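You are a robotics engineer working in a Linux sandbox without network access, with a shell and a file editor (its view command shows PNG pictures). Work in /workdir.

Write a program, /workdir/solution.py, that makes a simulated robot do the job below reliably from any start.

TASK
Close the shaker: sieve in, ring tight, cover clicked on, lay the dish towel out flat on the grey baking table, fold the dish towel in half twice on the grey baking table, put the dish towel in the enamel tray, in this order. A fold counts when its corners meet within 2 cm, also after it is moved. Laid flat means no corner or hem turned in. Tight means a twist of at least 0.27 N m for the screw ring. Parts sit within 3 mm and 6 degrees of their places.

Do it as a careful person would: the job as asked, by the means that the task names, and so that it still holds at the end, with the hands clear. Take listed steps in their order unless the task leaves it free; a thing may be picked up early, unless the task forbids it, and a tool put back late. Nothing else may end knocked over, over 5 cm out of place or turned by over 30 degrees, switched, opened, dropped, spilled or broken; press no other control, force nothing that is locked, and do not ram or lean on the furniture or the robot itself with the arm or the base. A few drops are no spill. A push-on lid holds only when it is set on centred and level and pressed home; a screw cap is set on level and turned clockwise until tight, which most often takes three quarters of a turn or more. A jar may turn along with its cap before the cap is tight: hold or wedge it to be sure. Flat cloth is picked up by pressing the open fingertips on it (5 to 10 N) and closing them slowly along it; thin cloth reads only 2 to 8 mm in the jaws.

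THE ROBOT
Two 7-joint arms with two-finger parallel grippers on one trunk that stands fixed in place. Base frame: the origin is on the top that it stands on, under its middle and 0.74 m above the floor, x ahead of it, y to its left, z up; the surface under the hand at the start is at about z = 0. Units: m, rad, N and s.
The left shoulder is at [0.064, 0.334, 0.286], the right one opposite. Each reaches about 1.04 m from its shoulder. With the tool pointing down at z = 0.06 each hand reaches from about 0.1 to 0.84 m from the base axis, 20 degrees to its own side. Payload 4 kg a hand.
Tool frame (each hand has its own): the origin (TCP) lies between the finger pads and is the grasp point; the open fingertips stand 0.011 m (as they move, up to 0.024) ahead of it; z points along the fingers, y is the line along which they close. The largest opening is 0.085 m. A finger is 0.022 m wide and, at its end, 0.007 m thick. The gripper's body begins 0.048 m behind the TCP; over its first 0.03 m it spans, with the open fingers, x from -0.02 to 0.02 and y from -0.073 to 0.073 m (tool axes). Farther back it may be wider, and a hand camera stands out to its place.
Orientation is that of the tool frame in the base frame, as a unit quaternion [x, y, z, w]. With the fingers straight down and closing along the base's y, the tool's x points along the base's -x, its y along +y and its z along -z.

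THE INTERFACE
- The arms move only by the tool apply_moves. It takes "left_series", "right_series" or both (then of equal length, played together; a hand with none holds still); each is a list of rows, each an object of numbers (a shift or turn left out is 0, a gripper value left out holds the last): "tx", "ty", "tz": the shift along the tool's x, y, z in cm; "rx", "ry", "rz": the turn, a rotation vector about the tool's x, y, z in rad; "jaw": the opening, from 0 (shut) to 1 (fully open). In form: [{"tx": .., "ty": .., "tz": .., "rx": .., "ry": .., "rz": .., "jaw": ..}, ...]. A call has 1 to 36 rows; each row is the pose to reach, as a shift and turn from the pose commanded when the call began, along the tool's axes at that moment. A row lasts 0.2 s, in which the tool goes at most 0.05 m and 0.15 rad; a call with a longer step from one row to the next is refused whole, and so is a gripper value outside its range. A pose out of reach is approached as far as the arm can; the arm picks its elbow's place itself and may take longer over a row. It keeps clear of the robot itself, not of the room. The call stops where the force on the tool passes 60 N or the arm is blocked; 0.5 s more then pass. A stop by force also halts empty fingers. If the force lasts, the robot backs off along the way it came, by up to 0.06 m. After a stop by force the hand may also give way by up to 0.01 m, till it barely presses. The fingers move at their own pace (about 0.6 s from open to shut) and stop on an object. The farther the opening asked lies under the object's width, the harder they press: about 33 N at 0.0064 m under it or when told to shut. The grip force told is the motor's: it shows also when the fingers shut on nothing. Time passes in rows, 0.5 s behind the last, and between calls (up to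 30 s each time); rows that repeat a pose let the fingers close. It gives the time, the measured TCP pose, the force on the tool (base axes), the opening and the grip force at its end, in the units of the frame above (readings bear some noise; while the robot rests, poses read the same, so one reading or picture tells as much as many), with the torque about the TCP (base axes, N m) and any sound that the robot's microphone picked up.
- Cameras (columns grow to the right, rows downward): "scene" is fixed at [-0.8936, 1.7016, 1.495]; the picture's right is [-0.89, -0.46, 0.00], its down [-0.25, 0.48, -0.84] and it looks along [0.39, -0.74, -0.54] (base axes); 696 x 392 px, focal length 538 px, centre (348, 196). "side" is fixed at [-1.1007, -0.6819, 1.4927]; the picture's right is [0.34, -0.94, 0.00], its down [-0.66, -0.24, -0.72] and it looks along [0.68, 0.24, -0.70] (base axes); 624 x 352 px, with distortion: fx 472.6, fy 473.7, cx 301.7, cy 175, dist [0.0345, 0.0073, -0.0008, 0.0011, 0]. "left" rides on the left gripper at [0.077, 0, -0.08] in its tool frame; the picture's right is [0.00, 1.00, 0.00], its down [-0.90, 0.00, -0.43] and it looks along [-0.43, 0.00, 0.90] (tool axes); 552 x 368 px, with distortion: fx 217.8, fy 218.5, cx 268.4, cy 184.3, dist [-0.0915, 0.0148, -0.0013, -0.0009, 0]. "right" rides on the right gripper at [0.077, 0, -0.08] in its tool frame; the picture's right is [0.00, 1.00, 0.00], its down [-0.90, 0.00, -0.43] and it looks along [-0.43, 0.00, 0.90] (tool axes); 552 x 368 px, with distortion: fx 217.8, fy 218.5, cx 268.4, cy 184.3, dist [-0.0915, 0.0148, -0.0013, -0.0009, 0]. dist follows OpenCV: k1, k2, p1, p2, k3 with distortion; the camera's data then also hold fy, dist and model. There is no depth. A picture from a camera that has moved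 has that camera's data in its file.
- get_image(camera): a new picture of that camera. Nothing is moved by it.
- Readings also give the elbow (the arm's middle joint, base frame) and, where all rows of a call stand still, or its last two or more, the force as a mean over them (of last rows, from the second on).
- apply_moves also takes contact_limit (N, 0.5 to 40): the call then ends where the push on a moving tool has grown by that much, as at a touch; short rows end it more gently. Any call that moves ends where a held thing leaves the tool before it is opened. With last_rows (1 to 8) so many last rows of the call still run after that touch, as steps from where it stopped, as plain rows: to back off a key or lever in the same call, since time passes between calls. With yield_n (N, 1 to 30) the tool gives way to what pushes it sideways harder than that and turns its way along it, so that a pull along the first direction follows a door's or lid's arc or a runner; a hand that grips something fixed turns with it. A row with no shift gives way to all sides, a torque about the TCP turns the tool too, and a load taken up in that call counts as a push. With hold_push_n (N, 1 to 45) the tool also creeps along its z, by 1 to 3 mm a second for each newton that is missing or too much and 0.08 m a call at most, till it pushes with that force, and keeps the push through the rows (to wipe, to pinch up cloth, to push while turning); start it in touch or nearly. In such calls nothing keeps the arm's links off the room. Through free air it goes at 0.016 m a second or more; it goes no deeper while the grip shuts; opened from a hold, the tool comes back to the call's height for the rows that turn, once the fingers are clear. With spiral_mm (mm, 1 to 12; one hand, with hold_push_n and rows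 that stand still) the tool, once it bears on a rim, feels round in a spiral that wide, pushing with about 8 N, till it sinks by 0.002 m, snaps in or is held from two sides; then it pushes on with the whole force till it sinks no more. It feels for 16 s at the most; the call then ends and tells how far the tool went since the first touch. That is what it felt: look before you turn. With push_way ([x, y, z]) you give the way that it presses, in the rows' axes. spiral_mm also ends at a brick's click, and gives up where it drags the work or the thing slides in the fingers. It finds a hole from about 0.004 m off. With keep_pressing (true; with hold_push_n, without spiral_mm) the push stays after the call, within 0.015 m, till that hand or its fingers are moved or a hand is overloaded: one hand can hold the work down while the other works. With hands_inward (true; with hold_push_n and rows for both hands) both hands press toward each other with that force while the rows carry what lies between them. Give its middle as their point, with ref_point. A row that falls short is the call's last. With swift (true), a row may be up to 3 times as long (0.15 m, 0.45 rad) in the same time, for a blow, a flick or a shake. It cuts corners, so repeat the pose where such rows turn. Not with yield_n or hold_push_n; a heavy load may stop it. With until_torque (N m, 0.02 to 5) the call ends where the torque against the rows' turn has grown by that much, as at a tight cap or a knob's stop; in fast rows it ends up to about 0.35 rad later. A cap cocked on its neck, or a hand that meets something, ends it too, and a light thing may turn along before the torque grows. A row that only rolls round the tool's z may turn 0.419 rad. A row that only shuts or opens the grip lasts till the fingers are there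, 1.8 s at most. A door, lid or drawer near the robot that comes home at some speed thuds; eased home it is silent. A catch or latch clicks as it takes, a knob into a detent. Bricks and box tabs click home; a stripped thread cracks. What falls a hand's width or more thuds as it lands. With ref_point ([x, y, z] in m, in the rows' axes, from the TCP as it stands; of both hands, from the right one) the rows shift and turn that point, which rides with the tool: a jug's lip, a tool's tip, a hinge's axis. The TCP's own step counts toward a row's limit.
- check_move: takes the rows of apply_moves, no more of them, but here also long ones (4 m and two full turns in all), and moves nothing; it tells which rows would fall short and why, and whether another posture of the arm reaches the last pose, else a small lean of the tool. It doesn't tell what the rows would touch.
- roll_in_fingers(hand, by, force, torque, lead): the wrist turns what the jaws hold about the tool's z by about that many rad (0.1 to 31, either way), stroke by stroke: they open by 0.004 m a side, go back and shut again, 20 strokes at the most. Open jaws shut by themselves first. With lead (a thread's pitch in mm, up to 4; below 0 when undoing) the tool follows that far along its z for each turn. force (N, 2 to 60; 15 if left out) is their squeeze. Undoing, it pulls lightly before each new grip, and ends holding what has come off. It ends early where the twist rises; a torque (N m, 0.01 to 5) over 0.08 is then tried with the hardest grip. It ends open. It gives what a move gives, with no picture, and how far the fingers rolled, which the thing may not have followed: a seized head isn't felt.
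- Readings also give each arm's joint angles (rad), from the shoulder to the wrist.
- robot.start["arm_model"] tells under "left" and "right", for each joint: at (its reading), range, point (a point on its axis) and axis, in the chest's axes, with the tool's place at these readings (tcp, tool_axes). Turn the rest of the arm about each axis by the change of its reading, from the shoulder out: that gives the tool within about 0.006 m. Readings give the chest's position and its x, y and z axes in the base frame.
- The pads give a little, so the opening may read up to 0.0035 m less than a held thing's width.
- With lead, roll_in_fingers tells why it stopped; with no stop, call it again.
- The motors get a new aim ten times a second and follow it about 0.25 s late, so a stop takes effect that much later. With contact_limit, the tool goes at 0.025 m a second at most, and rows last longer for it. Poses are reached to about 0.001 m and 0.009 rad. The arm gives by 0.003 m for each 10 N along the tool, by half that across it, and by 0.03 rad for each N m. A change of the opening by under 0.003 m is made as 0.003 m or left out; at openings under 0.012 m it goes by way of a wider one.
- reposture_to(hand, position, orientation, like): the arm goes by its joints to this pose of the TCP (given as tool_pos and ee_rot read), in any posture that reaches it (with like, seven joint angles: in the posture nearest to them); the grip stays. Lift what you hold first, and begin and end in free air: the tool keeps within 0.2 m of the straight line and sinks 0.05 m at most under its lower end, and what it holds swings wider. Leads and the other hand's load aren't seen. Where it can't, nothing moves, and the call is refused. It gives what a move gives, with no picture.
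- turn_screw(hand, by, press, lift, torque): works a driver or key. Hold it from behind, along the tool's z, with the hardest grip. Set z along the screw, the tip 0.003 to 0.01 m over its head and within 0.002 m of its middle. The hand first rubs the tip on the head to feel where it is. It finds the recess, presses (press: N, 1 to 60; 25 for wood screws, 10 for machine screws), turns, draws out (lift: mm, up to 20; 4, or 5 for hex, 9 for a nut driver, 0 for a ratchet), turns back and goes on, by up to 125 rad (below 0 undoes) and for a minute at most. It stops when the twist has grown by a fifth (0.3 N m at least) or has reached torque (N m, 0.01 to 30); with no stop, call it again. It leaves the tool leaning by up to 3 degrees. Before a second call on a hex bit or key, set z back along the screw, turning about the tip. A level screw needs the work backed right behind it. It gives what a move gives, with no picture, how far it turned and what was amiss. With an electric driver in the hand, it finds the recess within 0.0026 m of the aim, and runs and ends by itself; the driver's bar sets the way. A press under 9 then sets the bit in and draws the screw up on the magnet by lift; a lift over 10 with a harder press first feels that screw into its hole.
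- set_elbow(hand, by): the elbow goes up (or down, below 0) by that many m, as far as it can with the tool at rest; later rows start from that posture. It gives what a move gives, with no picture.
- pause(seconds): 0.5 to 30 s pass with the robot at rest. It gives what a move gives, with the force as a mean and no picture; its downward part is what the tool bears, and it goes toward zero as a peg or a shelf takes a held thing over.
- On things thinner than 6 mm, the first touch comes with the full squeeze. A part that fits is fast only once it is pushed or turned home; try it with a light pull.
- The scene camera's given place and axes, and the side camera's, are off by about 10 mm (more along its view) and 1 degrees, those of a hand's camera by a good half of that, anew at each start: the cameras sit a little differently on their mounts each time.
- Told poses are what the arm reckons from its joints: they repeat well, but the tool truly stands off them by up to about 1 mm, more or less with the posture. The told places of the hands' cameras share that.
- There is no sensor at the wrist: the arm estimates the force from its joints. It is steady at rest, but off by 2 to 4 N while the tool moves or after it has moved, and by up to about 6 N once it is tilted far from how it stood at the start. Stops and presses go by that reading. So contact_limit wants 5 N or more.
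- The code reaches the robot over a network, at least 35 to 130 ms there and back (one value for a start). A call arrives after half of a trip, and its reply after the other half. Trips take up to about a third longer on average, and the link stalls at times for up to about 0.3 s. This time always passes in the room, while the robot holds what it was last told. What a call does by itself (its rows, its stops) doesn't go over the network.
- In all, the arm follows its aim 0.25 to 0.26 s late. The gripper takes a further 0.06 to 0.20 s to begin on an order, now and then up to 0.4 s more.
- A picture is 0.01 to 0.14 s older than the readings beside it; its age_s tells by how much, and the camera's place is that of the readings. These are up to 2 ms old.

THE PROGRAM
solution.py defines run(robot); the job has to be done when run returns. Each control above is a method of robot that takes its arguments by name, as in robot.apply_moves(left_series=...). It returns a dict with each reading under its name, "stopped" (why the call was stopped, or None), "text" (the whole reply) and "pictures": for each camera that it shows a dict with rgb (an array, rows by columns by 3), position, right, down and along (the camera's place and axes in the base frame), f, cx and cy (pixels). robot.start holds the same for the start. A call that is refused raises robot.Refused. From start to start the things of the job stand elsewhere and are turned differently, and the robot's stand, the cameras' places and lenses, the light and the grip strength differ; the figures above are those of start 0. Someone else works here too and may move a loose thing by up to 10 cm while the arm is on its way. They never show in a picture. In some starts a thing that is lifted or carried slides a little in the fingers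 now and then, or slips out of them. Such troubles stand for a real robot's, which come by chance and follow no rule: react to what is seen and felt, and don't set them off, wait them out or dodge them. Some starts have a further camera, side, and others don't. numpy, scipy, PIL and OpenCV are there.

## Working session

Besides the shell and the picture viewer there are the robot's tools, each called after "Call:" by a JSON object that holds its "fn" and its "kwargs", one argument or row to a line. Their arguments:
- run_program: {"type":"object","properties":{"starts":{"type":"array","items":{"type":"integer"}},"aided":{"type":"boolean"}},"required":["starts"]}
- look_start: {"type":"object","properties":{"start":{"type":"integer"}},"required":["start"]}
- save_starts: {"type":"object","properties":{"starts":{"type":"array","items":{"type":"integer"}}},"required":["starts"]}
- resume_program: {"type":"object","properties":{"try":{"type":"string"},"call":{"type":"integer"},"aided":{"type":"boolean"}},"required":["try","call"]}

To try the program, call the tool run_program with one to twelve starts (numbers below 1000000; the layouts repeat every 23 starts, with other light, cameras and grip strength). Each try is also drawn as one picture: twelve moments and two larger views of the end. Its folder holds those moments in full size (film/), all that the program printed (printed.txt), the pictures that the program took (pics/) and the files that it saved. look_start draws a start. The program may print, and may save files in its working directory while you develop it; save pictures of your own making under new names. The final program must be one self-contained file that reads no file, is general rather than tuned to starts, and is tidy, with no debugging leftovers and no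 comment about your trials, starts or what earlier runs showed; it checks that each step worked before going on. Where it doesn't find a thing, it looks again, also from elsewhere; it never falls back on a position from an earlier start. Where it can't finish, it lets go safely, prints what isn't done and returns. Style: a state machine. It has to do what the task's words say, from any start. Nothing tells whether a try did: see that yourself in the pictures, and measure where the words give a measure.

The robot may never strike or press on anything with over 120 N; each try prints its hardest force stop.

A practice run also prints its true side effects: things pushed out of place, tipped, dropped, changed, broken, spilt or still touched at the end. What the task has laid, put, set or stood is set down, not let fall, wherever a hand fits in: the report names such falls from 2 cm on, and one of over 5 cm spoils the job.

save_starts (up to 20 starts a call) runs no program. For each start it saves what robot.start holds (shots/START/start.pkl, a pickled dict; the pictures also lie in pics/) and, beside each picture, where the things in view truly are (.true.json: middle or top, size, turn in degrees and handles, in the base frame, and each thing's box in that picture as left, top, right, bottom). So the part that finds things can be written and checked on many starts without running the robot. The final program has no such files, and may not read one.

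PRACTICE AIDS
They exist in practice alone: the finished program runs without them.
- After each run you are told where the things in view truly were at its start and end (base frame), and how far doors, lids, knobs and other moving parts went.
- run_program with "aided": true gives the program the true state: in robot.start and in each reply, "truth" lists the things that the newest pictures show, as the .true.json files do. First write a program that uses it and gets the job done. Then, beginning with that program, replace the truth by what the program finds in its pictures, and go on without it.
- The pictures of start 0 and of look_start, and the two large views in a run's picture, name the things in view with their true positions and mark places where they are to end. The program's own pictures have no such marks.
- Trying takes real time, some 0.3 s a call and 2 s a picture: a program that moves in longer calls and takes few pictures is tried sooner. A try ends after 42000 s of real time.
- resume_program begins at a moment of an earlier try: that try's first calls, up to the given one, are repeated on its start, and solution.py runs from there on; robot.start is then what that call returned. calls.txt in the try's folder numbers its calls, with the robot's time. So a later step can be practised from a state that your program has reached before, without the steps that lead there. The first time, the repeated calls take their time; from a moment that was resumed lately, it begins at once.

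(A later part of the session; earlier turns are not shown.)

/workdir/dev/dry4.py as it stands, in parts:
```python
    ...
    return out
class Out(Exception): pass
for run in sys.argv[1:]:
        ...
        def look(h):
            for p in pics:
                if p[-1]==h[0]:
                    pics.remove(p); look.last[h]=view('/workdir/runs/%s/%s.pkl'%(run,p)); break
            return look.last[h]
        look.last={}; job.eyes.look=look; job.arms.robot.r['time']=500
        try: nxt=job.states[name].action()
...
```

```bash
cd /workdir; diff /tmp/src_143/z_main.py src/z_main.py; diff /tmp/src_143/f_towel.py src/f_towel.py; diff /tmp/src_143/e_sight.py src/e_sight.py
```

```text
6c6
< TIME_LIMIT = 2200               # after so many seconds the towel is not laid out any more
---
> TIME_LIMIT = 6000               # after so many seconds the towel is not laid out any more
40c40
<             'inspect half': State(self.inspect_half, 4, 6, 'inspect'),
---
>             'inspect half': State(self.inspect_half, 4, 8, 'open up'),
44c44
<             'inspect quarter': State(self.inspect_quarter, 5, 12, 'inspect'),
---
>             'inspect quarter': State(self.inspect_quarter, 5, 12, 'open up'),
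46,47c46,47
<             'inspect tray': State(self.inspect_tray, 6, 1, 'take out'),
<             'take out': State(self.take_out, 3, 1, 'inspect'),
---
>             'inspect tray': State(self.inspect_tray, 6, 1, 'open up'),
>             'open up': State(self.open_up, 3, 2, 'inspect'),
103c103
<     def untangle(self):
---
>     def untangle(self, tips=()):
105c105
<         self.spreading.untangle(filter(self.spreading.clear, self.outline.tips()) if self.outline else ())
---
>         self.spreading.untangle(filter(self.spreading.clear, tips or self.outline.tips()) if self.outline else ())
175a176,177
>         """Tells whether the towel lies folded to this size."""
>         self.outline = None
180,181c182,183
<                 return
<         raise Failed('the corners do not meet')
---
>                 return True
>         return False
183,185c185,188
<     def tolerance(self):
<         """How far apart the corners may lie; while there is time to fold again, a margin is kept for what is hidden."""
<         return np.interp(self.arms.reading['time'] - TIME_LIMIT, (-1600, -400), (0.015, 0.02))
---
>     def limits(self, gap, match):
>         """Limits for a corner check; these keep a margin for what is hidden, till the time to fold again runs out."""
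>         left = TIME_LIMIT - self.arms.reading['time']
>         return [np.interp(left, (300, 1100), values) for values in ((0.02, gap), (0.7, match))]
188c191,192
<         self.see_packet(SHORT + 0.004, LONG / 2 - 0.01, 0.004)
---
>         if not self.see_packet(SHORT + 0.004, LONG / 2 - 0.01, 0.004):
>             return 'inspect'
190c194
<             return 'untangle'
---
>             return 'open up'
193,195c197,198
<         most = max(self.tolerance(), 0.017)
<         self.folding.check_corner('left', self.corners, Y - X, most, near=True, right=True)
<         self.folding.check_corner('left', self.corners, Y + X, most, right=True)
---
>         self.folding.check_corner('left', self.corners, Y - X, *self.limits(0.018, 0.79), near=True, half=True)
>         self.folding.check_corner('left', self.corners, Y + X, *self.limits(0.018, 0.79), half=True)
211,212c214,216
<         self.see_packet(LONG / 2, SHORT / 2, 0.008)
<         self.folding.check_corner('left', self.corners, Y - X, self.tolerance())
---
>         if not self.see_packet(LONG / 2, SHORT / 2, 0.008):
>             raise Failed('the corners do not meet')
>         self.folding.check_corner('left', self.corners, Y - X, *self.limits(0.015, 0.79))
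219a224
>         self.outline = None
224c229
<         self.folding.check_corner('right', corners, self.tray.axes @ (X + Y), max(self.tolerance(), 0.017))
---
>         self.folding.check_corner('right', corners, self.tray.axes @ (X + Y), *self.limits(0.015, 0.89))
227,229c232,234
<     def take_out(self):
<         self.spreading.untangle([Tip(self.outline.centre + Z * 0.005, X, 0)])
<         return 'inspect'
---
>     def open_up(self):
>         """Lifted by its middle, a badly folded towel falls open."""
>         return self.untangle(self.outline and [Tip(self.outline.centre + Z * 0.005, X, 0)])
382c382,383
<         outs, shift = outward(corners), unit(corners[2] - corners[1]) * (corners[:, 0].max() - self.FARTHEST + 0.018)
---
>         excess, room = corners[:, 0].max() - self.FARTHEST, corners[:, 0].min() - self.NEAR
>         outs, shift = outward(corners), unit(corners[2] - corners[1]) * np.clip((excess + room) / 2, excess + 0.004, excess + 0.018)
534c535
<         """The far hems go onto the near ones; the four corners end up at the near left."""
---
>         """The far hems go onto the near ones, a little to the left because towing makes the lower layers trail."""
536c537
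<         self.fold(far, near, 'left', [self.AT_FAR_HEM] * 2, 0, 2, vec(0.004, 0.005, 0))
---
>         self.fold(far, near, 'left', [self.AT_FAR_HEM] * 2, 0, 2, vec(0.002, 0.009, 0))
538c539
<     def check_corner(self, hand, corners, toward, most, near=False, right=False):
---
>     def check_corner(self, hand, corners, toward, most, least, near=False, half=False):
541c542,543
<         The top layer ends there in the flat towel's far hem and its left one, unless near or right say otherwise.
---
>         They may lie `most` apart, and the top layer's checks have to match a smooth towel's by `least`.
>         That layer ends there in the flat towel's far hem (or its near one) and its left hem (in a half, its right one).
544c546
<         corner, out, ways = corners[index], outward(corners)[index], inward_ways(corners, index)[::-1 if right else 1]
---
>         corner, out, ways = corners[index], outward(corners)[index], inward_ways(corners, index)[::-1 if half else 1]
550c552
<         tips, match = stack_corners(view, corner + Z * 0.004, ways, self.pale ^ (near, right), self.red_things)
---
>         tips, match = stack_corners(view, corner + Z * 0.004, ways, self.pale ^ (near, half), self.red_things, 0.021 if half else CHECK)
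552,553c554
<         say('STAGGER', hand, mm(gap), mm(tips), mm(corner), np.round(ways, 3).tolist(), 'match %.2f' % match, 'pale', *(self.pale ^ (near, right)) * 1)  # DEV
<         if getattr(self, 'lax', 0) and (gap < 0.026 and match > 0.5 or not right): return  # DEV
---
>         say('STAGGER', hand, mm(gap), mm(tips), mm(corner), np.round(ways, 3).tolist(), 'match %.2f' % match, 'pale', *(self.pale ^ (near, half)) * 1)  # DEV
556c557
<         if match < np.interp(most, (0.015, 0.02), (0.79, 0.7)):
---
>         if match < least:
196,197c196,200
< def stack_corners(view, corner, ways, pale, solids):
<     """The corners that show in a stack: the two outermost and the top layer's. Also how smooth the top layer lies."""
---
> def stack_corners(view, corner, ways, pale, solids, shortest):
>     """The corners that show in a stack: the two outermost and the top layer's. Also how smooth the top layer lies.
> 
>     The checks repeat, so a top layer that seems to fall short by more than `shortest` is taken to curl up at the edge.
>     """
202a206
>     top -= CHECK * (ways @ (top - tip) > shortest) @ ways
```

```bash
cd /workdir; python3 - <<'EOF'
s=open('dev/dry4.py').read()
s=s.replace("look.last={};","").replace("look.last","LAST").replace("class Out(Exception): pass","LAST={}").replace("         job.eyes.look=look","        job.eyes.look=look")
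open('dev/dry4.py','w').write(s)
EOF
cd /tmp/dry; time python3 /workdir/dev/dry4.py $(cd /workdir/runs; ls -d 145_start4{20,21,23,24,26,27,28,29,30,31}) 2>&1 | grep -v "inspect -> inspect corners | was inspect corners" | grep -v "crease -> inspect | was inspect" | cut -c1-170
```

```text
145_start420 draw nearer -> inspect | was inspect
145_start420 inspect half -> second fold | was second fold
     open up -> inspect
145_start420 second fold -> find tray | was find tray
145_start420 find tray -> inspect quarter | was inspect quarter
145_start420 inspect quarter -> put away | was put away
     open up -> Failed: the towel could not be pinched up
145_start420 put away -> inspect tray | was inspect tray
145_start420 inspect tray -> done | was end
     open up -> inspect
145_start421 draw nearer -> inspect | was inspect
145_start421 inspect half -> second fold | was second fold
     open up -> inspect
145_start421 second fold -> find tray | was find tray
145_start421 find tray -> inspect quarter | was inspect quarter
145_start421 inspect quarter -> Failed: the corners do not meet | was inspect quarter the corners do not meet
     open up -> inspect
145_start423 inspect half -> second fold | was second fold
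     open up -> inspect
145_start423 second fold -> find tray | was find tray
145_start423 find tray -> inspect quarter | was inspect quarter
145_start423 inspect quarter -> put away | was put away
     open up -> inspect
145_start423 put away -> Failed: the right fingers did not get the right layers (1.2 mm) | was inspect tray
145_start423 inspect tray -> Failed: the corners lie 17 mm apart | was inspect tray the corners lie 17 mm apart
     open up -> inspect
145_start424 draw nearer -> inspect | was inspect
145_start424 inspect half -> second fold | was second fold
     open up -> inspect
145_start424 second fold -> find tray | was find tray
145_start424 find tray -> inspect quarter | was inspect quarter
145_start424 inspect quarter -> Failed: a hem lies rolled or pleated | was inspect quarter a hem lies rolled or pleated
     open up -> inspect
145_start426 inspect half -> second fold | was second fold
     open up -> inspect
145_start426 second fold -> find tray | was find tray
145_start426 find tray -> inspect quarter | was inspect quarter
145_start426 inspect quarter -> put away | was put away
     open up -> inspect
145_start426 put away -> inspect tray | was inspect tray
145_start426 inspect tray -> done | was end
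     open up -> inspect
145_start427 draw nearer -> inspect | was inspect
145_start427 inspect half -> second fold | was second fold
     open up -> inspect
145_start427 second fold -> find tray | was find tray
145_start427 find tray -> inspect quarter | was inspect quarter
145_start427 inspect quarter -> put away | was put away
     open up -> inspect
145_start427 put away -> inspect tray | was inspect tray
145_start427 inspect tray -> done | was end
     open up -> inspect
145_start428 crease -> Failed: the towel's edge is not in view | was crease the towel's edge is not in view
145_start428 draw nearer -> inspect | was inspect
145_start428 inspect half -> second fold | was inspect half the corners lie 28 mm apart
     open up -> inspect
145_start428 draw nearer -> inspect | was inspect
145_start428 inspect half -> Failed: the towel's corner is not in view | was inspect half the corners lie 27 mm apart
     open up -> inspect
145_start430 draw nearer -> inspect | was inspect
145_start430 inspect half -> Failed: the towel's corner is not in view | was inspect half the corners lie 28 mm apart
     open up -> inspect
145_start430 inspect half -> Failed: the corners lie 19 mm apart | was inspect half the corners lie 19 mm apart
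     open up -> inspect
145_start431 draw nearer -> inspect | was inspect
145_start431 inspect half -> second fold | was second fold
     open up -> inspect
145_start431 second fold -> find tray | was find tray
145_start431 find tray -> inspect quarter | was inspect quarter
145_start431 inspect quarter -> put away | was put away
     open up -> inspect
145_start431 put away -> inspect tray | was inspect tray
145_start431 inspect tray -> Failed: the corners lie 20 mm apart | was inspect tray the corners lie 20 mm apart
     open up -> inspect
real	0m15.379s
user	0m15.324s
sys	0m1.025s
```

```bash
cd /tmp/dry; python3 /workdir/dev/dry3.py 2>&1 | tail -30 | cut -c1-200
```

```text
inspect half [False False] [array([0.38 , 0.211, 0.052]), array([0.667, 0.202, 0.058])]
inspect corners [0.68563334 0.68025444 0.34400001 0.34480649]
the left hand would come too near something
inspect half [False False] [array([0.373, 0.21 , 0.052]), array([0.658, 0.202, 0.059])]
inspect corners [0.67497085 0.66112373 0.31897461 0.33714478]
inspect half [False False] [array([0.383, 0.213, 0.052]), array([0.667, 0.202, 0.058])]
check the corners lie 104 mm apart
[array([0.37 , 0.191, 0.055]), array([0.372, 0.02 , 0.055])]
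[ 0.128 -0.731  0.076]
check the corners lie 67 mm apart
[array([0.37 , 0.22 , 0.055]), array([0.368, 0.049, 0.055])]
[ 0.128 -0.731  0.076]
check the corners lie 46 mm apart
[array([0.369, 0.222, 0.055]), array([0.368, 0.051, 0.055])]
[ 0.128 -0.731  0.076]
check the corners lie 17 mm apart
check the corners lie 38 mm apart
[array([0.369, 0.222, 0.055]), array([0.368, 0.051, 0.055])]
[ 0.128 -0.731  0.076]
inspect half [0.361 0.09  0.053]
0.3 0.205 1 [[0.625, 0.217, 0.013], [0.625, -0.297, 0.013]]
0.3 0.205 -1 [[0.33, 0.217, 0.013], [0.33, -0.297, 0.013]]
0.29 0.19 1 [[0.625, 0.217, 0.013], [0.625, -0.297, 0.013]]
0.29 0.19 -1 [[0.33, 0.217, 0.013], [0.33, -0.297, 0.013]]
0.285 0.17 1 [[0.625, 0.217, 0.013], [0.625, -0.297, 0.013]]
0.285 0.17 -1 [[0.33, 0.217, 0.013], [0.33, -0.297, 0.013]]
0.31 0.22 1 [[0.625, 0.217, 0.013], [0.625, -0.297, 0.013]]
0.31 0.22 -1 [[0.33, 0.217, 0.013], [0.33, -0.297, 0.013]]
0.275 0.2 1 [[0.625, 0.217, 0.013], [0.625, -0.297, 0.013]]
0.275 0.2 -1 [[0.33, 0.217, 0.013], [0.33, -0.297, 0.013]]
```

```bash
cd /workdir; cat src/a_base.py src/b_view.py | grep -v '# DEV$'
```

```text
"""Close a shaker, then lay out, fold and put away a dish towel, with two arms and their hand cameras."""
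import collections
import contextlib
import itertools
import math

import cv2
import numpy as np
from scipy.interpolate import CubicHermiteSpline
from scipy.ndimage import gaussian_filter1d, minimum_filter1d
from scipy.optimize import least_squares
from scipy.spatial.transform import Rotation as Rot

PI = math.pi
X, Y, Z = np.eye(3)
HANDS = ('left', 'right')
SIDE = {'left': 1, 'right': -1}
OTHER = {'left': 'right', 'right': 'left'}
SHOULDER = {h: np.array([0.06, 0.33 * SIDE[h], 0.286]) for h in HANDS}
OPEN = 0.085                    # widest opening of the jaws
LOOK_DOWN = 0.44                # pitch of a hand whose camera looks straight down
WALL_X, WALL_Y = 0.73, -0.925
CUPBOARD_X, CUPBOARD_Z = 0.405, 0.745


class Failed(Exception):
    """A step did not work out; the state machine decides what follows."""


class Parted(Failed):
    """A move ended because something that the fingers touched has left them."""


# ---------------------------------------------------------------- geometry

def vec(*values):
    return np.array(values, float)


def norm(v):
    return np.linalg.norm(v, axis=-1)


def unit(v):
    return np.asarray(v, float) / np.maximum(norm(v), 1e-12)[..., None]


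def turned(rotvec):
    return Rot.from_rotvec(rotvec).as_matrix()


def at_height(p, z):
    return vec(p[0], p[1], z)


def heading(v):
    return math.atan2(v[1], v[0])


def wrapped(angle, period=2 * PI):
    return (angle + period / 2) % period - period / 2


def down(yaw, pitch=0.0):
    """Fingers down. At yaw pi the camera is on the +x side; pitch leans the fingers toward the camera."""
    return turned(Z * yaw) @ np.diag([-1.0, 1.0, -1.0]) @ turned(Y * pitch)


def inward(hand, pitch, swing=0.0):
    """Fingers leaning toward the other arm with the camera beneath; swing points them toward +x."""
    return down(PI + SIDE[hand] * (PI / 2 + swing), -pitch)


def tip_ahead(width):
    """How far the fingertips stand ahead of the TCP at an opening."""
    return 0.011 + 0.013 * (1 - (width / OPEN) ** 2)


def to(position=None, axes=None, width=None):
    """One hand's part of a key pose; what is left out stays as it is."""
    return None if position is None else np.array(position, float), axes, width


def hand_spheres(position, axes, width):
    """Centres and radii of spheres that stand for the fingers, the gripper, its camera and the wrist."""
    tip, half = tip_ahead(width), width / 2
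    finger = [(half + 0.0035, tip - 0.003, 0.003), (half + 0.005, tip - 0.016, 0.005),
              (half + 0.009, tip - 0.034, 0.008), (0.6 * half + 0.036, -0.06, 0.013)]
    balls = [(x * max(0.004, 0.011 - r), y * s, z, r) for y, z, r in finger for x in (-1, 1) for s in (-1, 1)]
    balls += [(0, 0, -0.075, 0.03), (0, 0, -0.11, 0.042), (0, 0, -0.2, 0.05), (0, 0, -0.31, 0.055),
              (0.077, 0, -0.085, 0.025), (0.06, 0, -0.17, 0.04)]
    balls = np.array(balls)
    return position + balls[:, :3] @ axes.T, balls[:, 3]


def room_clearance(position, axes, posts):
    """Distance of a hand's body from the table, the walls, the cupboard and posts (each a top's middle and a radius)."""
    centres, radii = hand_spheres(position, axes, 0.04)
    x, y, z = centres[-10:].T
    rooms = [np.hypot(np.maximum(CUPBOARD_X - x, 0), np.maximum(CUPBOARD_Z - z, 0)), WALL_X - x, y - WALL_Y, z]
    rooms += [np.hypot(np.maximum(np.hypot(x - top[0], y - top[1]) - radius, 0), np.maximum(z - top[2], 0)) for top, radius in posts]
    return (np.min(rooms, axis=0) - radii[-10:]).min()


# ---------------------------------------------------------------- motion

class Chain:
    """Kinematics of one arm, used to choose plain elbow-up postures."""

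    def __init__(self, start, hand):
        model, chest = start['arm_model'][hand], np.array(start['chest position'])
        self.at, self.range = np.array(model['at']), np.array(model['range'])
        self.points, self.axes = np.array(model['point']) + chest, unit(model['axis'])
        self.tcp = np.array(model['tcp']) + chest
        self.tool = Rot.from_matrix(np.array(model['tool_axes']).T).as_matrix()

    def forward(self, joints):
        axes, shift = np.eye(3), np.zeros(3)
        for point, step in zip(self.points, turned(self.axes * (joints - self.at)[:, None])):
            shift, axes = shift + axes @ (point - step @ point), axes @ step
        return axes @ self.tcp + shift, axes @ self.tool

    def posture(self, position, axes):
        def misfit(joints):
            p, r = self.forward(joints)
            return np.r_[(p - position) * 10, Rot.from_matrix(r.T @ axes).as_rotvec() * 3,
                         joints * [0, 0.002, 0.02, 0, 0.004, 0, 0.002]]

        low, high = self.range[:, 0] + 0.05, self.range[:, 1] - 0.05
        low[5] = 0.05
        base = heading(position - self.points[0]) * self.axes[0][2]
        seeds = [np.clip([base, 0.5, 0, 1.6, 0, 1.0, roll], low + 0.01, high - 0.01) for roll in (0, 2, -2)]
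        return min((least_squares(misfit, q, bounds=(low, high)) for q in seeds), key=lambda fit: fit.cost).x


class Arms:
    """Moves both hands through key poses given in the base frame, and keeps the newest readings."""

    def __init__(self, robot):
        self.robot, self.reading = robot, robot.start
        self.posts = []         # what stands in the way and is no longer to be touched
        self.snapped = False    # whether the microphone has picked up a snap
        self.chain = {h: Chain(robot.start, h) for h in HANDS}

    def place(self, hand):
        return np.array(self.reading[hand + '_tool_pos'])

    def axes(self, hand):
        return Rot.from_quat(self.reading[hand + '_ee_rot']).as_matrix()

    def width(self, hand):
        return self.reading[hand + '_gripper_width']

    def force(self, hand):
        return np.array(self.reading[hand + '_force'])

    def call(self, control, **arguments):
        try:
            reply = getattr(self.robot, control)(**arguments)
        except self.robot.Refused as refusal:
            raise Failed(f'{control} was refused: {refusal}') from None
        self.snapped |= any(line.startswith('heard:') and ('snap' in line or 'click' in line) for line in reply['text'].split('\n'))
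        if 'left_tool_pos' in reply:
            self.reading = reply
        return reply

    def series(self, hand, poses):
        """Rows for apply_moves that lead through these poses."""
        origin, frame = self.place(hand), self.axes(hand)
        rows = []
        for position, axes, width in poses:
            change = np.r_[frame.T @ (position - origin) * 100, Rot.from_matrix(frame.T @ axes).as_rotvec()]
            rows.append(dict(zip(('tx', 'ty', 'tz', 'rx', 'ry', 'rz'), change.tolist())))
            if width is not None:
                rows[-1]['jaw'] = float(np.clip(width / OPEN, 0, 1))
        return rows

    def path(self, keys, step, soft):
        """One pose per row and hand. Corners are rounded over `soft` rows, else the ends are eased."""
        hands = [h for h in HANDS if any(h in key for key in keys)]
        now = {h: (self.place(h), self.axes(h)) for h in hands}
        poses = {h: [] for h in hands}
        for index, key in enumerate(keys):
            legs, count = {}, key.get('rows', 1)
            for h in hands:
                (p, r), (q, s, width) = now[h], key.get(h, to())
                now[h] = q, s = p if q is None else q, r if s is None else s
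                legs[h] = p, r, q - p, Rot.from_matrix(r.T @ s).as_rotvec(), width
                count = max(count, math.ceil(max(norm(q - p) / step, norm(legs[h][3]) / 0.135)))
            shares = [1.0] * count
            if not soft and count >= 3 and index == len(keys) - 1:
                shares[-1:] = [0.7, 0.3]
            if not soft and count >= 3 and index == 0:
                shares[:1] = [0.3, 0.7]
            for u in np.cumsum(shares) / sum(shares):
                for h, (p, r, shift, turn, width) in legs.items():
                    poses[h].append((p + shift * u, r @ turned(turn * u), width))
        for h in hands if soft else ():
            padded = [(self.place(h), self.axes(h), None)] * (soft - 1) + poses[h] + poses[h][-1:] * (soft - 1)
            windows = [padded[i:i + soft] for i in range(len(padded) - soft + 1)]
            poses[h] = [(np.mean([p for p, _, _ in w], axis=0),
                         Rot.from_matrix([r for _, r, _ in w]).mean().as_matrix(), w[0][2]) for w in windows]
        return poses

    def go(self, *keys, step=0.046, soft=0, **options):
        """Move through key poses, each a dict of hand: to(...), with 'rows' for its least duration."""
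        poses = self.path(keys, step, soft)
        for h, rows in poses.items():
            least = min(0.008, room_clearance(self.place(h), self.axes(h), self.posts) - 0.002)
            if min(room_clearance(p, r, self.posts) for p, r, _ in rows) < least:
                raise Failed(f'the {h} hand would come too near something')
        count = len(next(iter(poses.values())))
        size = math.ceil(count / math.ceil(count / 36))
        for first in range(0, count, size):
            rows = {h + '_series': self.series(h, poses[h][first:first + size]) for h in poses}
            reply = self.call('apply_moves', **rows, **options)
            if 'out of reach' in reply['text']:
                raise Failed('a pose was out of reach')
            if reply['stopped'] and 'as was asked' not in reply['text']:
                raise (Parted if 'left the tool' in reply['text'] else Failed)(reply['stopped'])
            if reply['stopped']:
                break
        return reply

    def move(self, hand, *keys, **options):
        return self.go(*[{hand: key} for key in keys], **options)

    def grip(self, hand, width, rows=2):
        return self.go({hand: to(width=width), 'rows': rows})

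    def leave(self, *keys, **options):
        """Move with fingers that are not meant to keep what they touch."""
        for _ in range(3):
            with contextlib.suppress(Parted):
                return self.go(*keys, **options)
        return self.go(*keys, **options)

    def settle(self, hand, position, axes):
        """Take out what is left of the arm's following error."""
        if norm((self.place(hand) - position)[:2]) > 0.0005:
            self.go({hand: to(position, axes), 'rows': 2})

    def feel(self, hand, shift, limit=6):
        """Move slowly until the hand or its load touches something; tells whether it did."""
        return bool(self.move(hand, to(self.place(hand) + shift), step=0.004, contact_limit=limit)['stopped'])

    def reaches(self, hand, *keys):
        poses = self.path([{hand: key} for key in keys], 1.0, 0)[hand]
        if min(room_clearance(p, r, self.posts) for p, r, _ in poses) < 0.008:
            return False
        poses = poses[::-1][::math.ceil(len(poses) / 12)][::-1] if len(poses) > 36 else poses
        return 'fall short' not in self.call('check_move', **{hand + '_series': self.series(hand, poses)})['text']

    def reposture(self, hand, position, axes):
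        position = np.array(position, float)
        self.call('reposture_to', hand=hand, position=position.tolist(),
                  orientation=Rot.from_matrix(axes).as_quat().tolist(),
                  like=self.chain[hand].posture(position, axes).tolist())

    def travel(self, hand, position, axes, width=None):
        """Go through free air: straight if the arm can, else by its joints."""
        if self.reaches(hand, to(position, axes, width)):
            self.move(hand, to(position, axes, width))
        else:
            self.reposture(hand, position, axes)
            if width is not None:
                self.grip(hand, width)


# ---------------------------------------------------------------- pictures

class Camera:
    """What is learnt about a camera: its offset from the told pose (own axes) and how it renders grey."""

    def __init__(self):
        self.mount, self.grey = np.zeros(6), None


class View:
    """One picture, with its geometry and its colours relative to the grey table."""

    def __init__(self, picture, camera, tool=None, load=None):
        self.camera, self.tool, self.load = camera, tool, load
        self.told = np.array(picture['position'], float)
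        self.told_axes = Rot.from_matrix(np.column_stack([picture[k] for k in ('right', 'down', 'along')])).as_matrix()
        self.focal = vec(picture['f'], picture.get('fy', picture['f']))
        self.centre = vec(picture['cx'], picture['cy'])
        self.dist = np.array(picture.get('dist', np.zeros(5)), float)
        rgb = picture['rgb'].astype(np.float32)
        level = rgb.mean(axis=2)
        bright = (level >= np.median(level)) & (rgb.max(axis=2) < 250)
        if camera.grey is None:
            camera.grey = np.median(rgb[bright] / level[bright, None], axis=0)
        self.rgb = rgb / (camera.grey * np.median(level[bright])).astype(np.float32)
        red, green, blue = cv2.split(cv2.GaussianBlur(self.rgb, (0, 0), 0.6))
        self.level = (red + green + blue) / 3
        self.redness = np.log((red + 0.06) / (green + 0.06))
        self.yellowness = np.log((green + 0.06) / (blue + 0.06))
        self.colour = cv2.merge([self.level, 1.5 * (red - green), 1.5 * (green - blue)])

    @property
    def place(self):
        return self.told + self.told_axes @ self.camera.mount[:3]

    @property
    def axes(self):
        return self.told_axes @ turned(self.camera.mount[3:])

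    def project(self, points):
        local = (points - self.place) @ self.axes
        flat = local[..., :2] / np.maximum(local[..., 2:], 1e-3)
        x, y = np.moveaxis(flat / np.maximum(norm(flat) / 2, 1)[..., None], -1, 0)
        k1, k2, p1, p2, k3 = self.dist
        r2 = x * x + y * y
        scale = 1 + r2 * (k1 + r2 * (k2 + r2 * k3))
        return np.stack([x * scale + 2 * p1 * x * y + p2 * (r2 + 2 * x * x),
                         y * scale + 2 * p2 * x * y + p1 * (r2 + 2 * y * y)], axis=-1) * self.focal + self.centre

    def rays(self, pixels):
        matrix = np.array([[self.focal[0], 0, self.centre[0]], [0, self.focal[1], self.centre[1]], [0, 0, 1]])
        flat = cv2.undistortPoints(np.array(pixels, float).reshape(-1, 1, 2), matrix, self.dist).reshape(-1, 2)
        return unit(np.c_[flat, np.ones(len(flat))] @ self.axes.T)

    def on_plane(self, pixels, height):
        rays = self.rays(pixels)
        return self.place + rays * ((height - self.place[2]) / np.minimum(rays[:, 2:], -1e-3))

    def clear(self, solids=(), margin=3):
        """1 where the picture is hidden neither by the hand's fingers and load nor by the hull of one of the solids."""
        mask = np.ones(self.level.shape, np.uint8)
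        solids = list(solids)
        if self.tool is not None:
            position, axes, width = self.tool
            tip, half = tip_ahead(width), width / 2
            sections = [(0.011, half, half + 0.008, tip), (0.011, half, half + 0.012, tip - 0.036),
                        (0.019, half - 0.006, half + 0.03, tip - 0.042), (0.02, 0, 0.075, -0.055)]
            solids += [] if self.load is None else [position + self.load @ axes.T]
            for side in (-1, 1):
                rims = [[(x * s, y * side, z) for s in (-1, 1) for y in (inner, outer)] for x, inner, outer, z in sections]
                solids += [position + np.array(a + b) @ axes.T for a, b in zip(rims, rims[1:])]
        for solid in solids:
            cv2.fillConvexPoly(mask, cv2.convexHull(np.round(self.project(solid)).astype(np.int32)), 0)
        return cv2.erode(mask, np.ones((2 * margin + 1,) * 2), borderValue=0).astype(np.float32)


def sample(image, pixels):
    """Values of an image at an array of pixel positions of any shape; 0 outside."""
    flat = pixels.reshape(-1, 2).astype(np.float32)
    grid = np.resize(flat, (-(-len(flat) // 1024), 1024, 2))
    values = cv2.remap(image, grid[..., 0], grid[..., 1], cv2.INTER_LINEAR)
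    return values.reshape(-1, *image.shape[2:])[:len(flat)].reshape(pixels.shape[:-1] + image.shape[2:])


def blobs(mask, least=1):
    """The connected parts of a mask, largest first."""
    _, labels, stats, _ = cv2.connectedComponentsWithStats(mask.astype(np.uint8))
    return [labels == i + 1 for i in np.argsort(-stats[1:, cv2.CC_STAT_AREA]) if stats[i + 1, cv2.CC_STAT_AREA] >= least]


def pixels_of(mask):
    return np.argwhere(mask)[:, ::-1].astype(float)


def edge_normals(view, points, along):
    """Pixels of points on a curve, and the curve's normals in the picture (to the right of `along`, seen from above)."""
    pixels = view.project(points)
    tangent = unit(view.project(points + along * 0.0005) - pixels)
    return pixels, np.stack([-tangent[..., 1], tangent[..., 0]], axis=-1)


def nearest_edges(image, pixels, normals, reach):
    """Offset along each normal to the best edge within reach, and its contrast. In a
    one-channel image only edges count that fall along the normal."""
    steps = np.arange(-reach - 1, reach + 1.01, 0.25)
    profile = sample(image, pixels[:, None] + steps[:, None] * normals[:, None])
    fall = profile[:, :-6] - profile[:, 6:]
    contrast, steps = norm(fall) if fall.ndim == 3 else fall, steps[3:-3]
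    peak = np.pad((contrast[:, 1:-1] >= contrast[:, :-2]) & (contrast[:, 1:-1] > contrast[:, 2:]), ((0, 0), (1, 1)))
    best = np.argmax(peak * contrast * np.exp(-(steps / reach) ** 2), axis=1).clip(1, len(steps) - 2)
    before, top, after = (contrast[np.arange(len(best)), best + i] for i in (-1, 0, 1))
    shift = np.clip((before - after) / np.minimum(2 * (before - 2 * top + after), -1e-6), -0.5, 0.5)
    return steps[best] + 0.25 * shift, top * peak[np.arange(len(best)), best]


def fit_outline(guess, outline, sights, reaches, prior, faint=0.05):
    """Fit a model's outline to the edges in pictures.

    outline(values, view) gives points, tangents and which of them show; sights are (view, image, clear mask);
    prior(values) gives further residuals. Returns the values and the share of the outline found in place."""
    values = np.array(guess, float)
    for reach in reaches:
        found, shown = [], 0
        for view, image, clear in sights:
            points, along, shows = outline(values, view)
            pixels, normals = edge_normals(view, points, along)
            offset, contrast = nearest_edges(image, pixels, normals, reach)
            shows = shows & (sample(clear, pixels) > 0.9)
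            weight = np.sqrt(np.clip(contrast / (3 * faint), 0, 1)) * (contrast > faint) * shows
            found.append((view, pixels + normals * offset[:, None], normals, weight))
            shown += shows.sum()

        def misses(v):
            return np.concatenate([((view.project(outline(v, view)[0]) - edge) * normals).sum(axis=1) * weight
                                   for view, edge, normals, weight in found])

        scale = 0.25 * reach
        values = least_squares(lambda v: np.r_[np.arcsinh(misses(v) / scale) * scale, prior(v)], values,
                               x_scale=0.01, max_nfev=12).x
    weights = np.concatenate([f[3] for f in found])
    return values, ((np.abs(misses(values)) < 0.8 * weights) & (weights > 0)).sum() / max(shown, 12)


class Eyes:
    """Takes pictures with the hand cameras."""

    def __init__(self, arms):
        self.arms, self.cameras = arms, {h: Camera() for h in HANDS}

    def look(self, hand, load=None):
        """A new view; load is the outline of what the hand holds, as points in the tool's frame."""
        picture = self.arms.call('get_image', camera=hand)['pictures'][hand]
        return View(picture, self.cameras[hand], (self.arms.place(hand), self.arms.axes(hand), self.arms.width(hand)), load)

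    def look_from(self, hand, position, axes, load=None):
        self.arms.travel(hand, position, axes, OPEN if load is None else None)
        return self.look(hand, load)
```

```bash
cd /workdir; cat src/d_shaker.py | grep -v '# DEV$'
```

```text
# ---------------------------------------------------------------- closing the shaker

def upright(axis):
    """The turn that takes the vertical to this axis."""
    return turned(unit(np.cross(Z, axis)) * math.acos(min(1.0, axis[2])))


def grip_place(part, base, axis, axes):
    """Where the TCP stands when the lowest corners of the pads are at the part's grip height."""
    width, height = part.grip
    lean = axes[:, 0] @ axis
    crossing = -np.clip(0.014 * lean, -0.007, 0.007)
    return base + axis * (height + (0.011 - abs(crossing)) * abs(lean)) - axes @ [crossing, 0, tip_ahead(width)]


class Shaker:
    """The right hand fetches the parts; the left one holds the can while they are screwed and pressed on."""

    CARRY = 0.175               # height of the TCP above everything on the board
    PLAY = 0.022                # how much wider than a part the jaws come down
    TWIST = 0.45                # N m, with a margin over what counts as tight
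    LEFT_REST = vec(0.45, 0.40, 0.25), down(0.25 * PI, 0.5)

    def __init__(self, arms, eyes):
        self.arms, self.eyes = arms, eyes
        self.board, self.can = None, None
        self.loose = {}                     # poses of the parts that lie about
        self.stack = {CAN: 0}               # the can and the parts on it, with the heights of their undersides
        self.carried = None                 # the part in the right hand and its pose in the tool's frame
        self.turned = 0                     # how far the ring has been screwed on
        self.tried = []                     # the parts, places and hand axes of grips that came to nothing
        self.way_out = None                 # how the left hand gets away from the can that it holds

    # -- seeing

    def find_board(self):
        for spot in ((0.27, 0.0), (0.45, -0.3), (0.3, -0.6), (0.5, 0.1)):
            self.arms.reposture('right', vec(*spot, 0.23), down(heading(spot - SHOULDER['right'][:2]) + 1.15 * PI, LOOK_DOWN))
            view = self.eyes.look('right')
            board = Board.rough(view)
            if board:
                return board, view
        raise Failed('the board with the shaker was not found')

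    def prepare(self):
        """Find the board and calibrate both cameras on it, then find the parts."""
        self.arms.reposture('left', *self.LEFT_REST)
        left = [self.eyes.look('left')]
        self.board, first = self.find_board()
        views = [first] + self.views_round(((0.12, -0.02, 0.18), 1.85, 0.55), ((0, -0.1, 0.19), 1.5, LOOK_DOWN),
                                           ((-0.01, -0.04, 0.2), 1.1, 0.3))
        self.board = calibrate(views)
        self.arms.travel('right', self.board.centre + vec(0.03, -0.1, 0.2), down(1.4 * PI, LOOK_DOWN))
        for offset, yaw, pitch in (((0.2, 0.02, 0.17), 0.1, 0.6), ((0.22, -0.03, 0.12), 0, 1.2)):
            left.append(self.eyes.look_from('left', self.board.centre + offset, down(yaw * PI, pitch)))
        calibrate(left, self.board)
        self.arms.travel('left', *self.LEFT_REST)
        self.find_parts(views + [self.eyes.look('right')])

    def views_round(self, *stations):
        load = self.carried and self.carried[0].solid(*self.carried[1])
        return [self.eyes.look_from('right', self.board.centre + offset, down(yaw * PI, pitch), load)
                for offset, yaw, pitch in stations]

    def survey(self, turn=0):
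        """Look over the board and its surroundings anew."""
        self.rise()
        stations = [((0.13, -0.03, 0.2), 1.5, LOOK_DOWN), ((0, -0.04, 0.2), 1.3, LOOK_DOWN), ((0.06, -0.12, 0.2), 1.5, LOOK_DOWN)]
        wider = [((0.2, 0.08, 0.22), 1.5, 0.3), ((0.2, -0.17, 0.22), 1.5, LOOK_DOWN)]
        self.find_parts(self.views_round(*(wider if turn else []), *stations), 0.21 + 0.09 * turn)

    def find_parts(self, views, reach=0.21):
        """Find the can, by what is or might be on top of it, and then the loose parts."""
        places = grid(self.board.centre, reach, 0.003)
        self.can, self.loose = None, {}
        feet, axes = CAN.resting(self.board, places)
        tops = [*self.stack.items(), *[(p, p.lands) for p in PARTS if p not in self.stack][:1]]
        score, pose = max((search(top, views, feet + Z * height, axes, lambda _: (0.003, 0.003)) for top, height in tops),
                          key=lambda fit: fit[0])
        if score < 0.25:
            return
        self.can = CAN.resting(self.board, pose[0])[0]
        for part in (RING, COVER, SIEVE):
            if part not in self.stack and not (self.carried and part is self.carried[0]):
                others = self.others(part).items()
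                free = np.all([norm((places - base)[:, :2]) > part.radius + other.radius - 0.006 for other, (base, _) in others], axis=0)
                score, pose = search(part, views, *part.resting(self.board, places[free]), lambda base: part.slack(self.board, base),
                                     [other.solid(*pose) for other, pose in others])
                if score > 0.25:
                    self.loose[part] = pose

    def others(self, part):
        return {CAN: (self.can, Z), **{p: pose for p, pose in self.loose.items() if p is not part}}

    def locate(self, part):
        """Make sure that the can's place is known; tells whether this part's is."""
        for turn in range(2):
            if self.can is None or not (part is CAN or part in self.loose):
                self.survey(turn)
        if self.can is None:
            raise Failed('the can was not found')
        return part in self.loose

    def sight(self, part, base, axis, view, solids=(), reach=0.012):
        """Where a part is that should be near this pose, as one picture shows it; None if it is not there."""
        bases = grid(base, reach, 0.001) + Z * base[2]
        scores = part.evidence(bases, np.tile(axis, (len(bases), 1)), [view], solids)
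        slack = (0.002, 0.003 if axis[2] > 0.998 else 0.01)
        base, axis, share = part.fit(bases[scores.argmax()], axis, [view], solids, (2.5, 1.5, 1.5), slack)
        return (base, axis) if scores.max() > 0.25 and share > 0.55 and scores.max() * share > 0.22 else None

    def sight_can(self, view, solids=()):
        """Update the can's place from a picture of its top; tells whether it is still there."""
        top, height = list(self.stack.items())[-1]
        pose = self.sight(top, self.can + Z * height, Z, view, solids)
        self.can = pose and at_height(pose[0], self.can[2])
        return pose is not None

    def sight_held(self):
        """Update where the carried part, which may have slid, is in the fingers; gives the view and the part's hull."""
        part, (offset, axis) = self.carried
        view, place, frame = self.eyes.look('right'), self.arms.place('right'), self.arms.axes('right')
        base, seen, share = max((part.fit(place + frame @ offset - Z * slid, frame @ axis, [view], (), (6, 3, 2, 1.5), (0.008, 0.02))
                                 for slid in (0, 0.008)), key=lambda fit: fit[2])
        if share > 0.6:
            self.carried = part, (frame.T @ (base - place), axis)
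        return view, part.solid(base, seen)

    def look_down_on_can(self):
        axes = down(1.25 * PI, LOOK_DOWN)
        self.rise()
        return self.eyes.look_from('right', self.can + Z * 0.165 - unit(axes[:, 0] * [1, 1, 0]) * 0.04, axes)

    def see_can(self):
        """Look straight down on the can, and search for it if it has been moved."""
        for _ in range(3):
            self.locate(CAN)
            if self.sight_can(self.look_down_on_can()):
                return
        raise Failed('the can cannot be made out')

    # -- planning

    def room(self, position, axes, width, part=None):
        """Least distance of a hand from the can, the loose parts other than `part`, the board and the table."""
        centres, radii = hand_spheres(position, axes, width)
        gaps = [centres[:, 2] + 0.008, np.hypot(np.maximum(self.board.beyond(centres)[0], 0),
                                                np.maximum(centres[:, 2] - BOARD_TOP, 0)) + 0.008]
        for other, (base, axis) in self.others(part).items():
            if other is not part:
                top = base[2] + (0.11 if other is CAN else other.height + other.radius * norm(axis[:2]))
                gaps.append(np.hypot(np.maximum(norm((centres - base)[:, :2]) - other.radius, 0),
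                                     np.maximum(centres[:, 2] - top, 0)))
        return (np.min(gaps, axis=0) - radii).min()

    def plan_grip(self, part, base, axis, usual=False):
        """A way to the part: high point, hover point, grip point and the hand's axes. None if there is none."""
        plans, width = [], part.grip[0] + self.PLAY
        for yaw in np.arange(0.75, 2.3, 1 / 12) * PI:
            for pitch in (LOOK_DOWN,) if usual else (LOOK_DOWN, 0.2, 0.65, 0, 0.9):
                axes = upright(axis) @ down(yaw, pitch)
                goal = grip_place(part, base, axis, axes)
                hover = goal + axis * 0.045
                tried = sum(np.trace(axes.T @ old) > 2.85 for kind, _, old in self.tried if kind is part)
                for back in (0, 0.12):
                    high = at_height(hover - axes[:, 2] * back, self.CARRY)
                    room = min(self.room(p, axes, width, part) for p in (goal, hover, 0.7 * hover + 0.3 * high, 0.3 * hover + 0.7 * high))
                    wrist = goal - axes[:, 2] * 0.3
                    crowding = max(0, 0.2 - norm((wrist - SHOULDER['left'])[:2]))
                    cost = (abs(yaw - 1.45 * PI) * 0.3 + (pitch != LOOK_DOWN) * 0.6 + abs(axes[2, 1]) * 3
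                            + max(0, 0.008 - room) * 300 + crowding * 15 + tried + back * (1 if crowding == 0 else -1))
                    if room > 0.004:
                        plans.append((cost, high, hover, goal, axes))
        for _, high, hover, goal, axes in sorted(plans, key=lambda plan: plan[0])[:30]:
            if self.arms.reaches('right', to(high, axes, width), to(hover), to(goal)):
                return high, hover, goal, axes
        return None

    # -- handling

    def rise(self):
        """Lift the right hand over everything on the board, straight up or else back along its fingers."""
        for way in (Z, -self.arms.axes('right')[:, 2]):
            place = self.arms.place('right')
            if place[2] < self.CARRY - 0.01:
                with contextlib.suppress(Failed):
                    self.arms.leave({'right': to(place + way * (self.CARRY - place[2]) / way[2])})
        if self.arms.place('right')[2] < self.CARRY - 0.03:
            raise Failed('the right hand cannot rise')

    def to_hub(self):
        self.rise()
        self.unwind()
        self.arms.travel('right', self.board.centre + vec(0.05, -0.05, self.CARRY), down(1.4 * PI, LOOK_DOWN))

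    def unwind(self):
        """Give the right arm a plain posture again if its wrist has gone round the far side of its straight pose."""
        for place in ((0.3, 0, 0.24), (0.42, -0.1, 0.3), (0.45, -0.35, 0.35)):
            if abs(self.arms.reading['right_joint angles'][4]) > 1.3:
                with contextlib.suppress(Failed):
                    self.arms.move('right', to(place))
                with contextlib.suppress(Failed):
                    self.arms.reposture('right', place, down(1.25 * PI, 0.2))

    def check_hold(self):
        part = self.carried[0]
        if not part.grip[0] - 0.005 < self.arms.width('right') < 2 * part.radius + 0.003:
            self.carried = None
            raise Failed(f'the {part.name} is not in the jaws')

    def pick(self, part):
        """Take a part up from where it lies."""
        arms, (base, axis) = self.arms, self.loose[part]
        self.unwind()
        plan = self.plan_grip(part, base, axis)
        if plan is None:
            self.to_hub()
            plan = self.plan_grip(part, base, axis)
        if plan is None:
            del self.loose[part]
            raise Failed(f'no grip on the {part.name} is within reach')
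        high, hover, goal, axes = plan
        del self.loose[part]
        confirmed = any(kind is part and norm(place - base) < 0.003 for kind, place, _ in self.tried)
        self.tried.append((part, base, axes))
        arms.move('right', to(high, axes, part.grip[0] + self.PLAY), to(hover))
        pose = self.sight(part, base, axis, self.eyes.look('right'), [CAN.solid(self.can, Z)], 0.006)
        if pose is None and not confirmed:
            arms.move('right', to(high))
            raise Failed(f'the {part.name} is not where it lay')
        base, axis = pose or (base, axis)
        goal = grip_place(part, base, axis, axes)
        arms.move('right', to(goal + axis * 0.02))
        if arms.feel('right', goal - arms.place('right'), 9) and norm(arms.place('right') - goal) > 0.003:
            arms.move('right', to(hover), to(high))
            raise Failed(f'the fingers came down on the {part.name}')
        arms.go({'right': to(goal, width=part.grip[0] + 0.005)}, {'right': to(width=part.grip[0] - 0.006), 'rows': 2})
        frame = arms.axes('right')
        self.carried = part, (frame.T @ (base - arms.place('right')) * [1, 0, 1], unit(frame.T @ axis * [1, 0, 1]))
        self.check_hold()
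        arms.move('right', to(hover), to(high))
        self.unwind()
        self.check_hold()
        self.tried.pop()

    def put_aside(self):
        """Set the carried part down flat on a free spot."""
        arms, (part, held) = self.arms, self.carried
        self.locate(CAN)
        spots = grid(self.board.centre, 0.2, 0.01)
        beyond = self.board.beyond(spots)[0]
        spots = spots[(beyond < -0.02) | (beyond > part.radius + 0.02)]
        free = np.min([norm((spots - base)[:, :2]) - other.radius * (2 if other is CAN else 1)
                       for other, (base, _) in self.others(part).items()], axis=0)
        cramped = np.maximum(0.46 - norm((spots - SHOULDER['right'])[:, :2]), 0)
        cost = norm(spots - self.board.centre - X * 0.04) - 4 * np.minimum(free, 0.065) + 5 * cramped + (spots[:, 0] < 0.09)
        pitch = math.atan2(held[1][0], -held[1][2])
        self.rise()
        arms.move('right', to(self.board.centre + vec(0.05, -0.04, self.CARRY), down(1.45 * PI, pitch)))
        for spot in spots[np.argsort(cost)[:40:2]]:
            base = part.resting(self.board, spot)[0]
            for yaw in (1.5, 1.25, 1.75, 1.0):
                axes = down(yaw * PI, pitch)
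                goal = base - axes @ held[0]
                way = to(at_height(goal, self.CARRY), axes), to(goal + Z * 0.016)
                if self.room(goal, axes, part.grip[0] + self.PLAY, part) > 0.006 and arms.reaches('right', *way):
                    arms.move('right', *way)
                    self.check_hold()
                    arms.feel('right', -Z * 0.022)
                    self.let_go()
                    self.loose[part] = base, Z
                    return
        raise Failed(f'there is no free spot for the {part.name}')

    def let_go(self):
        self.arms.leave({'right': to(width=self.arms.width('right') + 0.014), 'rows': 3})
        self.carried = None
        self.rise()

    def fetch(self, part):
        """Take a part up in the usual grip, in which the camera looks down its axis."""
        for _ in range(3):
            level = self.loose[part][1][2] > 0.998
            self.pick(part)
            axis = self.carried[1][1]
            if level and abs(math.atan2(axis[0], -axis[2]) - LOOK_DOWN) < 0.05 and abs(self.arms.width('right') - part.grip[0]) < 0.003:
                return
            self.put_aside()
        raise Failed(f'the {part.name} could not be gripped squarely')

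    def set_on(self):
        """Set the carried part on the can."""
        arms, part = self.arms, self.carried[0]

        def held():
            return arms.axes('right') @ self.carried[1][0]

        for yaw in (1.25, 1.5, 1.1, 1.35):
            self.locate(CAN)
            axes = down(yaw * PI, LOOK_DOWN)
            stand = self.can + Z * 0.115 - unit(axes[:, 0] * [1, 1, 0]) * 0.062 - axes @ self.carried[1][0]
            arms.move('right', to(at_height(arms.place('right'), self.CARRY)), to(at_height(stand, self.CARRY), axes), to(stand), to())
            self.check_hold()
            view, load = self.sight_held()
            if not self.sight_can(view, [load]):
                continue
            goal = self.can + Z * part.lands - held()
            above = goal + Z * (0.025 if part is RING else 0.014)
            arms.move('right', to(at_height(goal, stand[2])), to(above))
            arms.settle('right', above, axes)
            touched = arms.feel('right', goal - arms.place('right') - Z * 0.02)
            if arms.place('right')[2] > goal[2] + 0.003:
                self.sight_held()
            short = (arms.place('right') + held() - self.can)[2] - part.lands
            if touched and short < 0.004:
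                return self.let_go()
        raise Failed(f'the {part.name} does not go on')

    def mount(self, part):
        """Fetch a part, set it on the can and see that it sits there. If it lies nowhere else, it may be there already."""
        if part in self.stack:
            return self.see_can()
        if self.locate(part):
            self.fetch(part)
            self.set_on()
        base, _, share = part.fit(self.can + Z * part.lands, Z, [self.look_down_on_can()], (), (4, 2, 1.5), (0.005, 0.003))
        if share < 0.7 or norm((base - self.can)[:2]) > 0.005:
            raise Failed(f'the {part.name} does not sit on the can')
        self.stack[part] = np.clip(base[2] - self.can[2], part.seat, part.lands)

    def hold_can(self):
        """The left hand takes the can low down from the side."""
        arms, ways = self.arms, []
        self.arms.move('right', to(at_height(arms.place('right'), self.CARRY + 0.02), down(1.1 * PI, 0.2)))
        arms.travel('left', self.can + vec(0.17, 0.03, 0.14), down(0.05 * PI, 1.1), OPEN)
        for angle in (0, -0.15, 0.2, -0.3, 0.4, 0.7, -0.5, 1.0):
            axes, out = down(angle, 1.4), turned(Z * angle)[:, 0]
            goal = at_height(self.can + out * 0.004, 0.046)
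            way = [goal + out * 0.1 + Z * 0.05, goal + out * 0.065 + Z * 0.003, goal]
            room = min(self.room(p, axes, OPEN, CAN) for p in way + [(way[1] + goal) / 2])
            ways.append((max(0, 0.012 - room), len(ways), way, axes))
        for lack, _, way, axes in sorted(ways):
            if lack < 0.009 and arms.reaches('left', *[to(p, axes) for p in way]):
                arms.move('left', *[to(p, axes) for p in way[:2]])
                if arms.feel('left', way[2] - arms.place('left'), 10) and norm(arms.place('left') - way[2]) > 0.01:
                    arms.move('left', to(way[1]), to(way[0]))
                    raise Failed('the left hand met something on its way to the can')
                arms.go({'left': to(way[2], width=0.062), 'rows': 2}, {'left': to(width=0.046), 'rows': 2})
                self.way_out = way[1::-1]
                if abs(arms.width('left') - 2 * CAN.radius) > 0.004:
                    raise Failed('the left hand missed the can')
                if not self.sight_can(self.eyes.look('right')):
                    raise Failed('the can is not in sight')
                return
        raise Failed('the left hand cannot reach the can')

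    def release_can(self):
        if self.way_out:
            self.arms.leave({'left': to(width=OPEN), 'rows': 3})
            self.arms.move('left', *[to(p) for p in self.way_out])
            self.way_out = None
        self.arms.travel('left', *self.LEFT_REST)

    # -- steps

    def put_sieve_in(self):
        self.mount(SIEVE)

    def screw_ring_on(self):
        arms = self.arms
        self.mount(RING)
        self.hold_can()
        goal = self.can + Z * (RING.seat + 0.006 + tip_ahead(RING.grip[0]))
        arms.move('right', to(goal + Z * 0.04, down(PI), 0.078), to(goal))
        arms.settle('right', goal, down(PI))
        for _ in range(2):
            text = arms.call('roll_in_fingers', hand='right', by=12, force=20, torque=self.TWIST, lead=3)['text']
            self.turned += number_after('fingers rolled:', text)
            self.stack[RING] = RING.seat
            if 'torque asked' in text:
                break
        arms.leave({'right': to(width=0.08)})
        arms.leave({'right': to(at_height(goal, self.CARRY))})
        self.release_can()
        if 'torque asked' not in text or self.turned < 3:
            raise Failed('the ring did not come tight')
        arms.snapped = False

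    def click_cover_on(self):
        arms = self.arms
        self.mount(COVER)
        self.hold_can()
        axes = down(1.1 * PI)
        home = self.can + Z * (COVER.seat + COVER.height + tip_ahead(0.016))
        arms.move('right', to(home + Z * 0.04, axes, 0.016), to(home + Z * 0.014))
        arms.feel('right', -Z * 0.018)
        self.press_home()
        if (arms.place('right') - home)[2] < 0.003:
            self.stack[COVER] = COVER.seat
        arms.leave({'right': to(at_height(home, self.CARRY))})
        self.release_can()
        if not arms.snapped:
            raise Failed('the cover did not click on')

    def press_home(self):
        """Press harder and harder, up to 55 N, and ease off again, till the cover snaps.

        It takes only when it is centred, so the hand gives way to the sideways force that builds up.
        """
        arms = self.arms
        for push in (20, 36, 36, 45, 45, 50, 55, 30, 15, 8):
            if arms.snapped:
                return
            tx, ty, _ = (arms.axes('right').T @ arms.force('right') * 0.04).clip(-0.4, 0.4).tolist()
            if push <= 45:
                arms.call('apply_moves', right_series=[{'tx': tx, 'ty': ty}] * 6, hold_push_n=push)
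            else:
                further = float(np.clip(0.03 * (push - arms.force('right')[2]), 0, 0.2))
                arms.call('apply_moves', right_series=[{'tx': tx, 'ty': ty, 'tz': further}] * 3)

    def recover(self):
        """After a failure: nothing in the hands, both clear of the can, and nothing taken for known."""
        if self.board is None:
            return
        if self.carried and self.arms.width('right') < self.carried[0].grip[0] - 0.005:
            self.carried = None
        self.rise()
        self.release_can()
        self.unwind()
        self.can = None
        if self.carried:
            self.put_aside()
            self.can = None


def number_after(label, text):
    return float(text.split(label)[1].split()[0]) if label in text else 0.0
```

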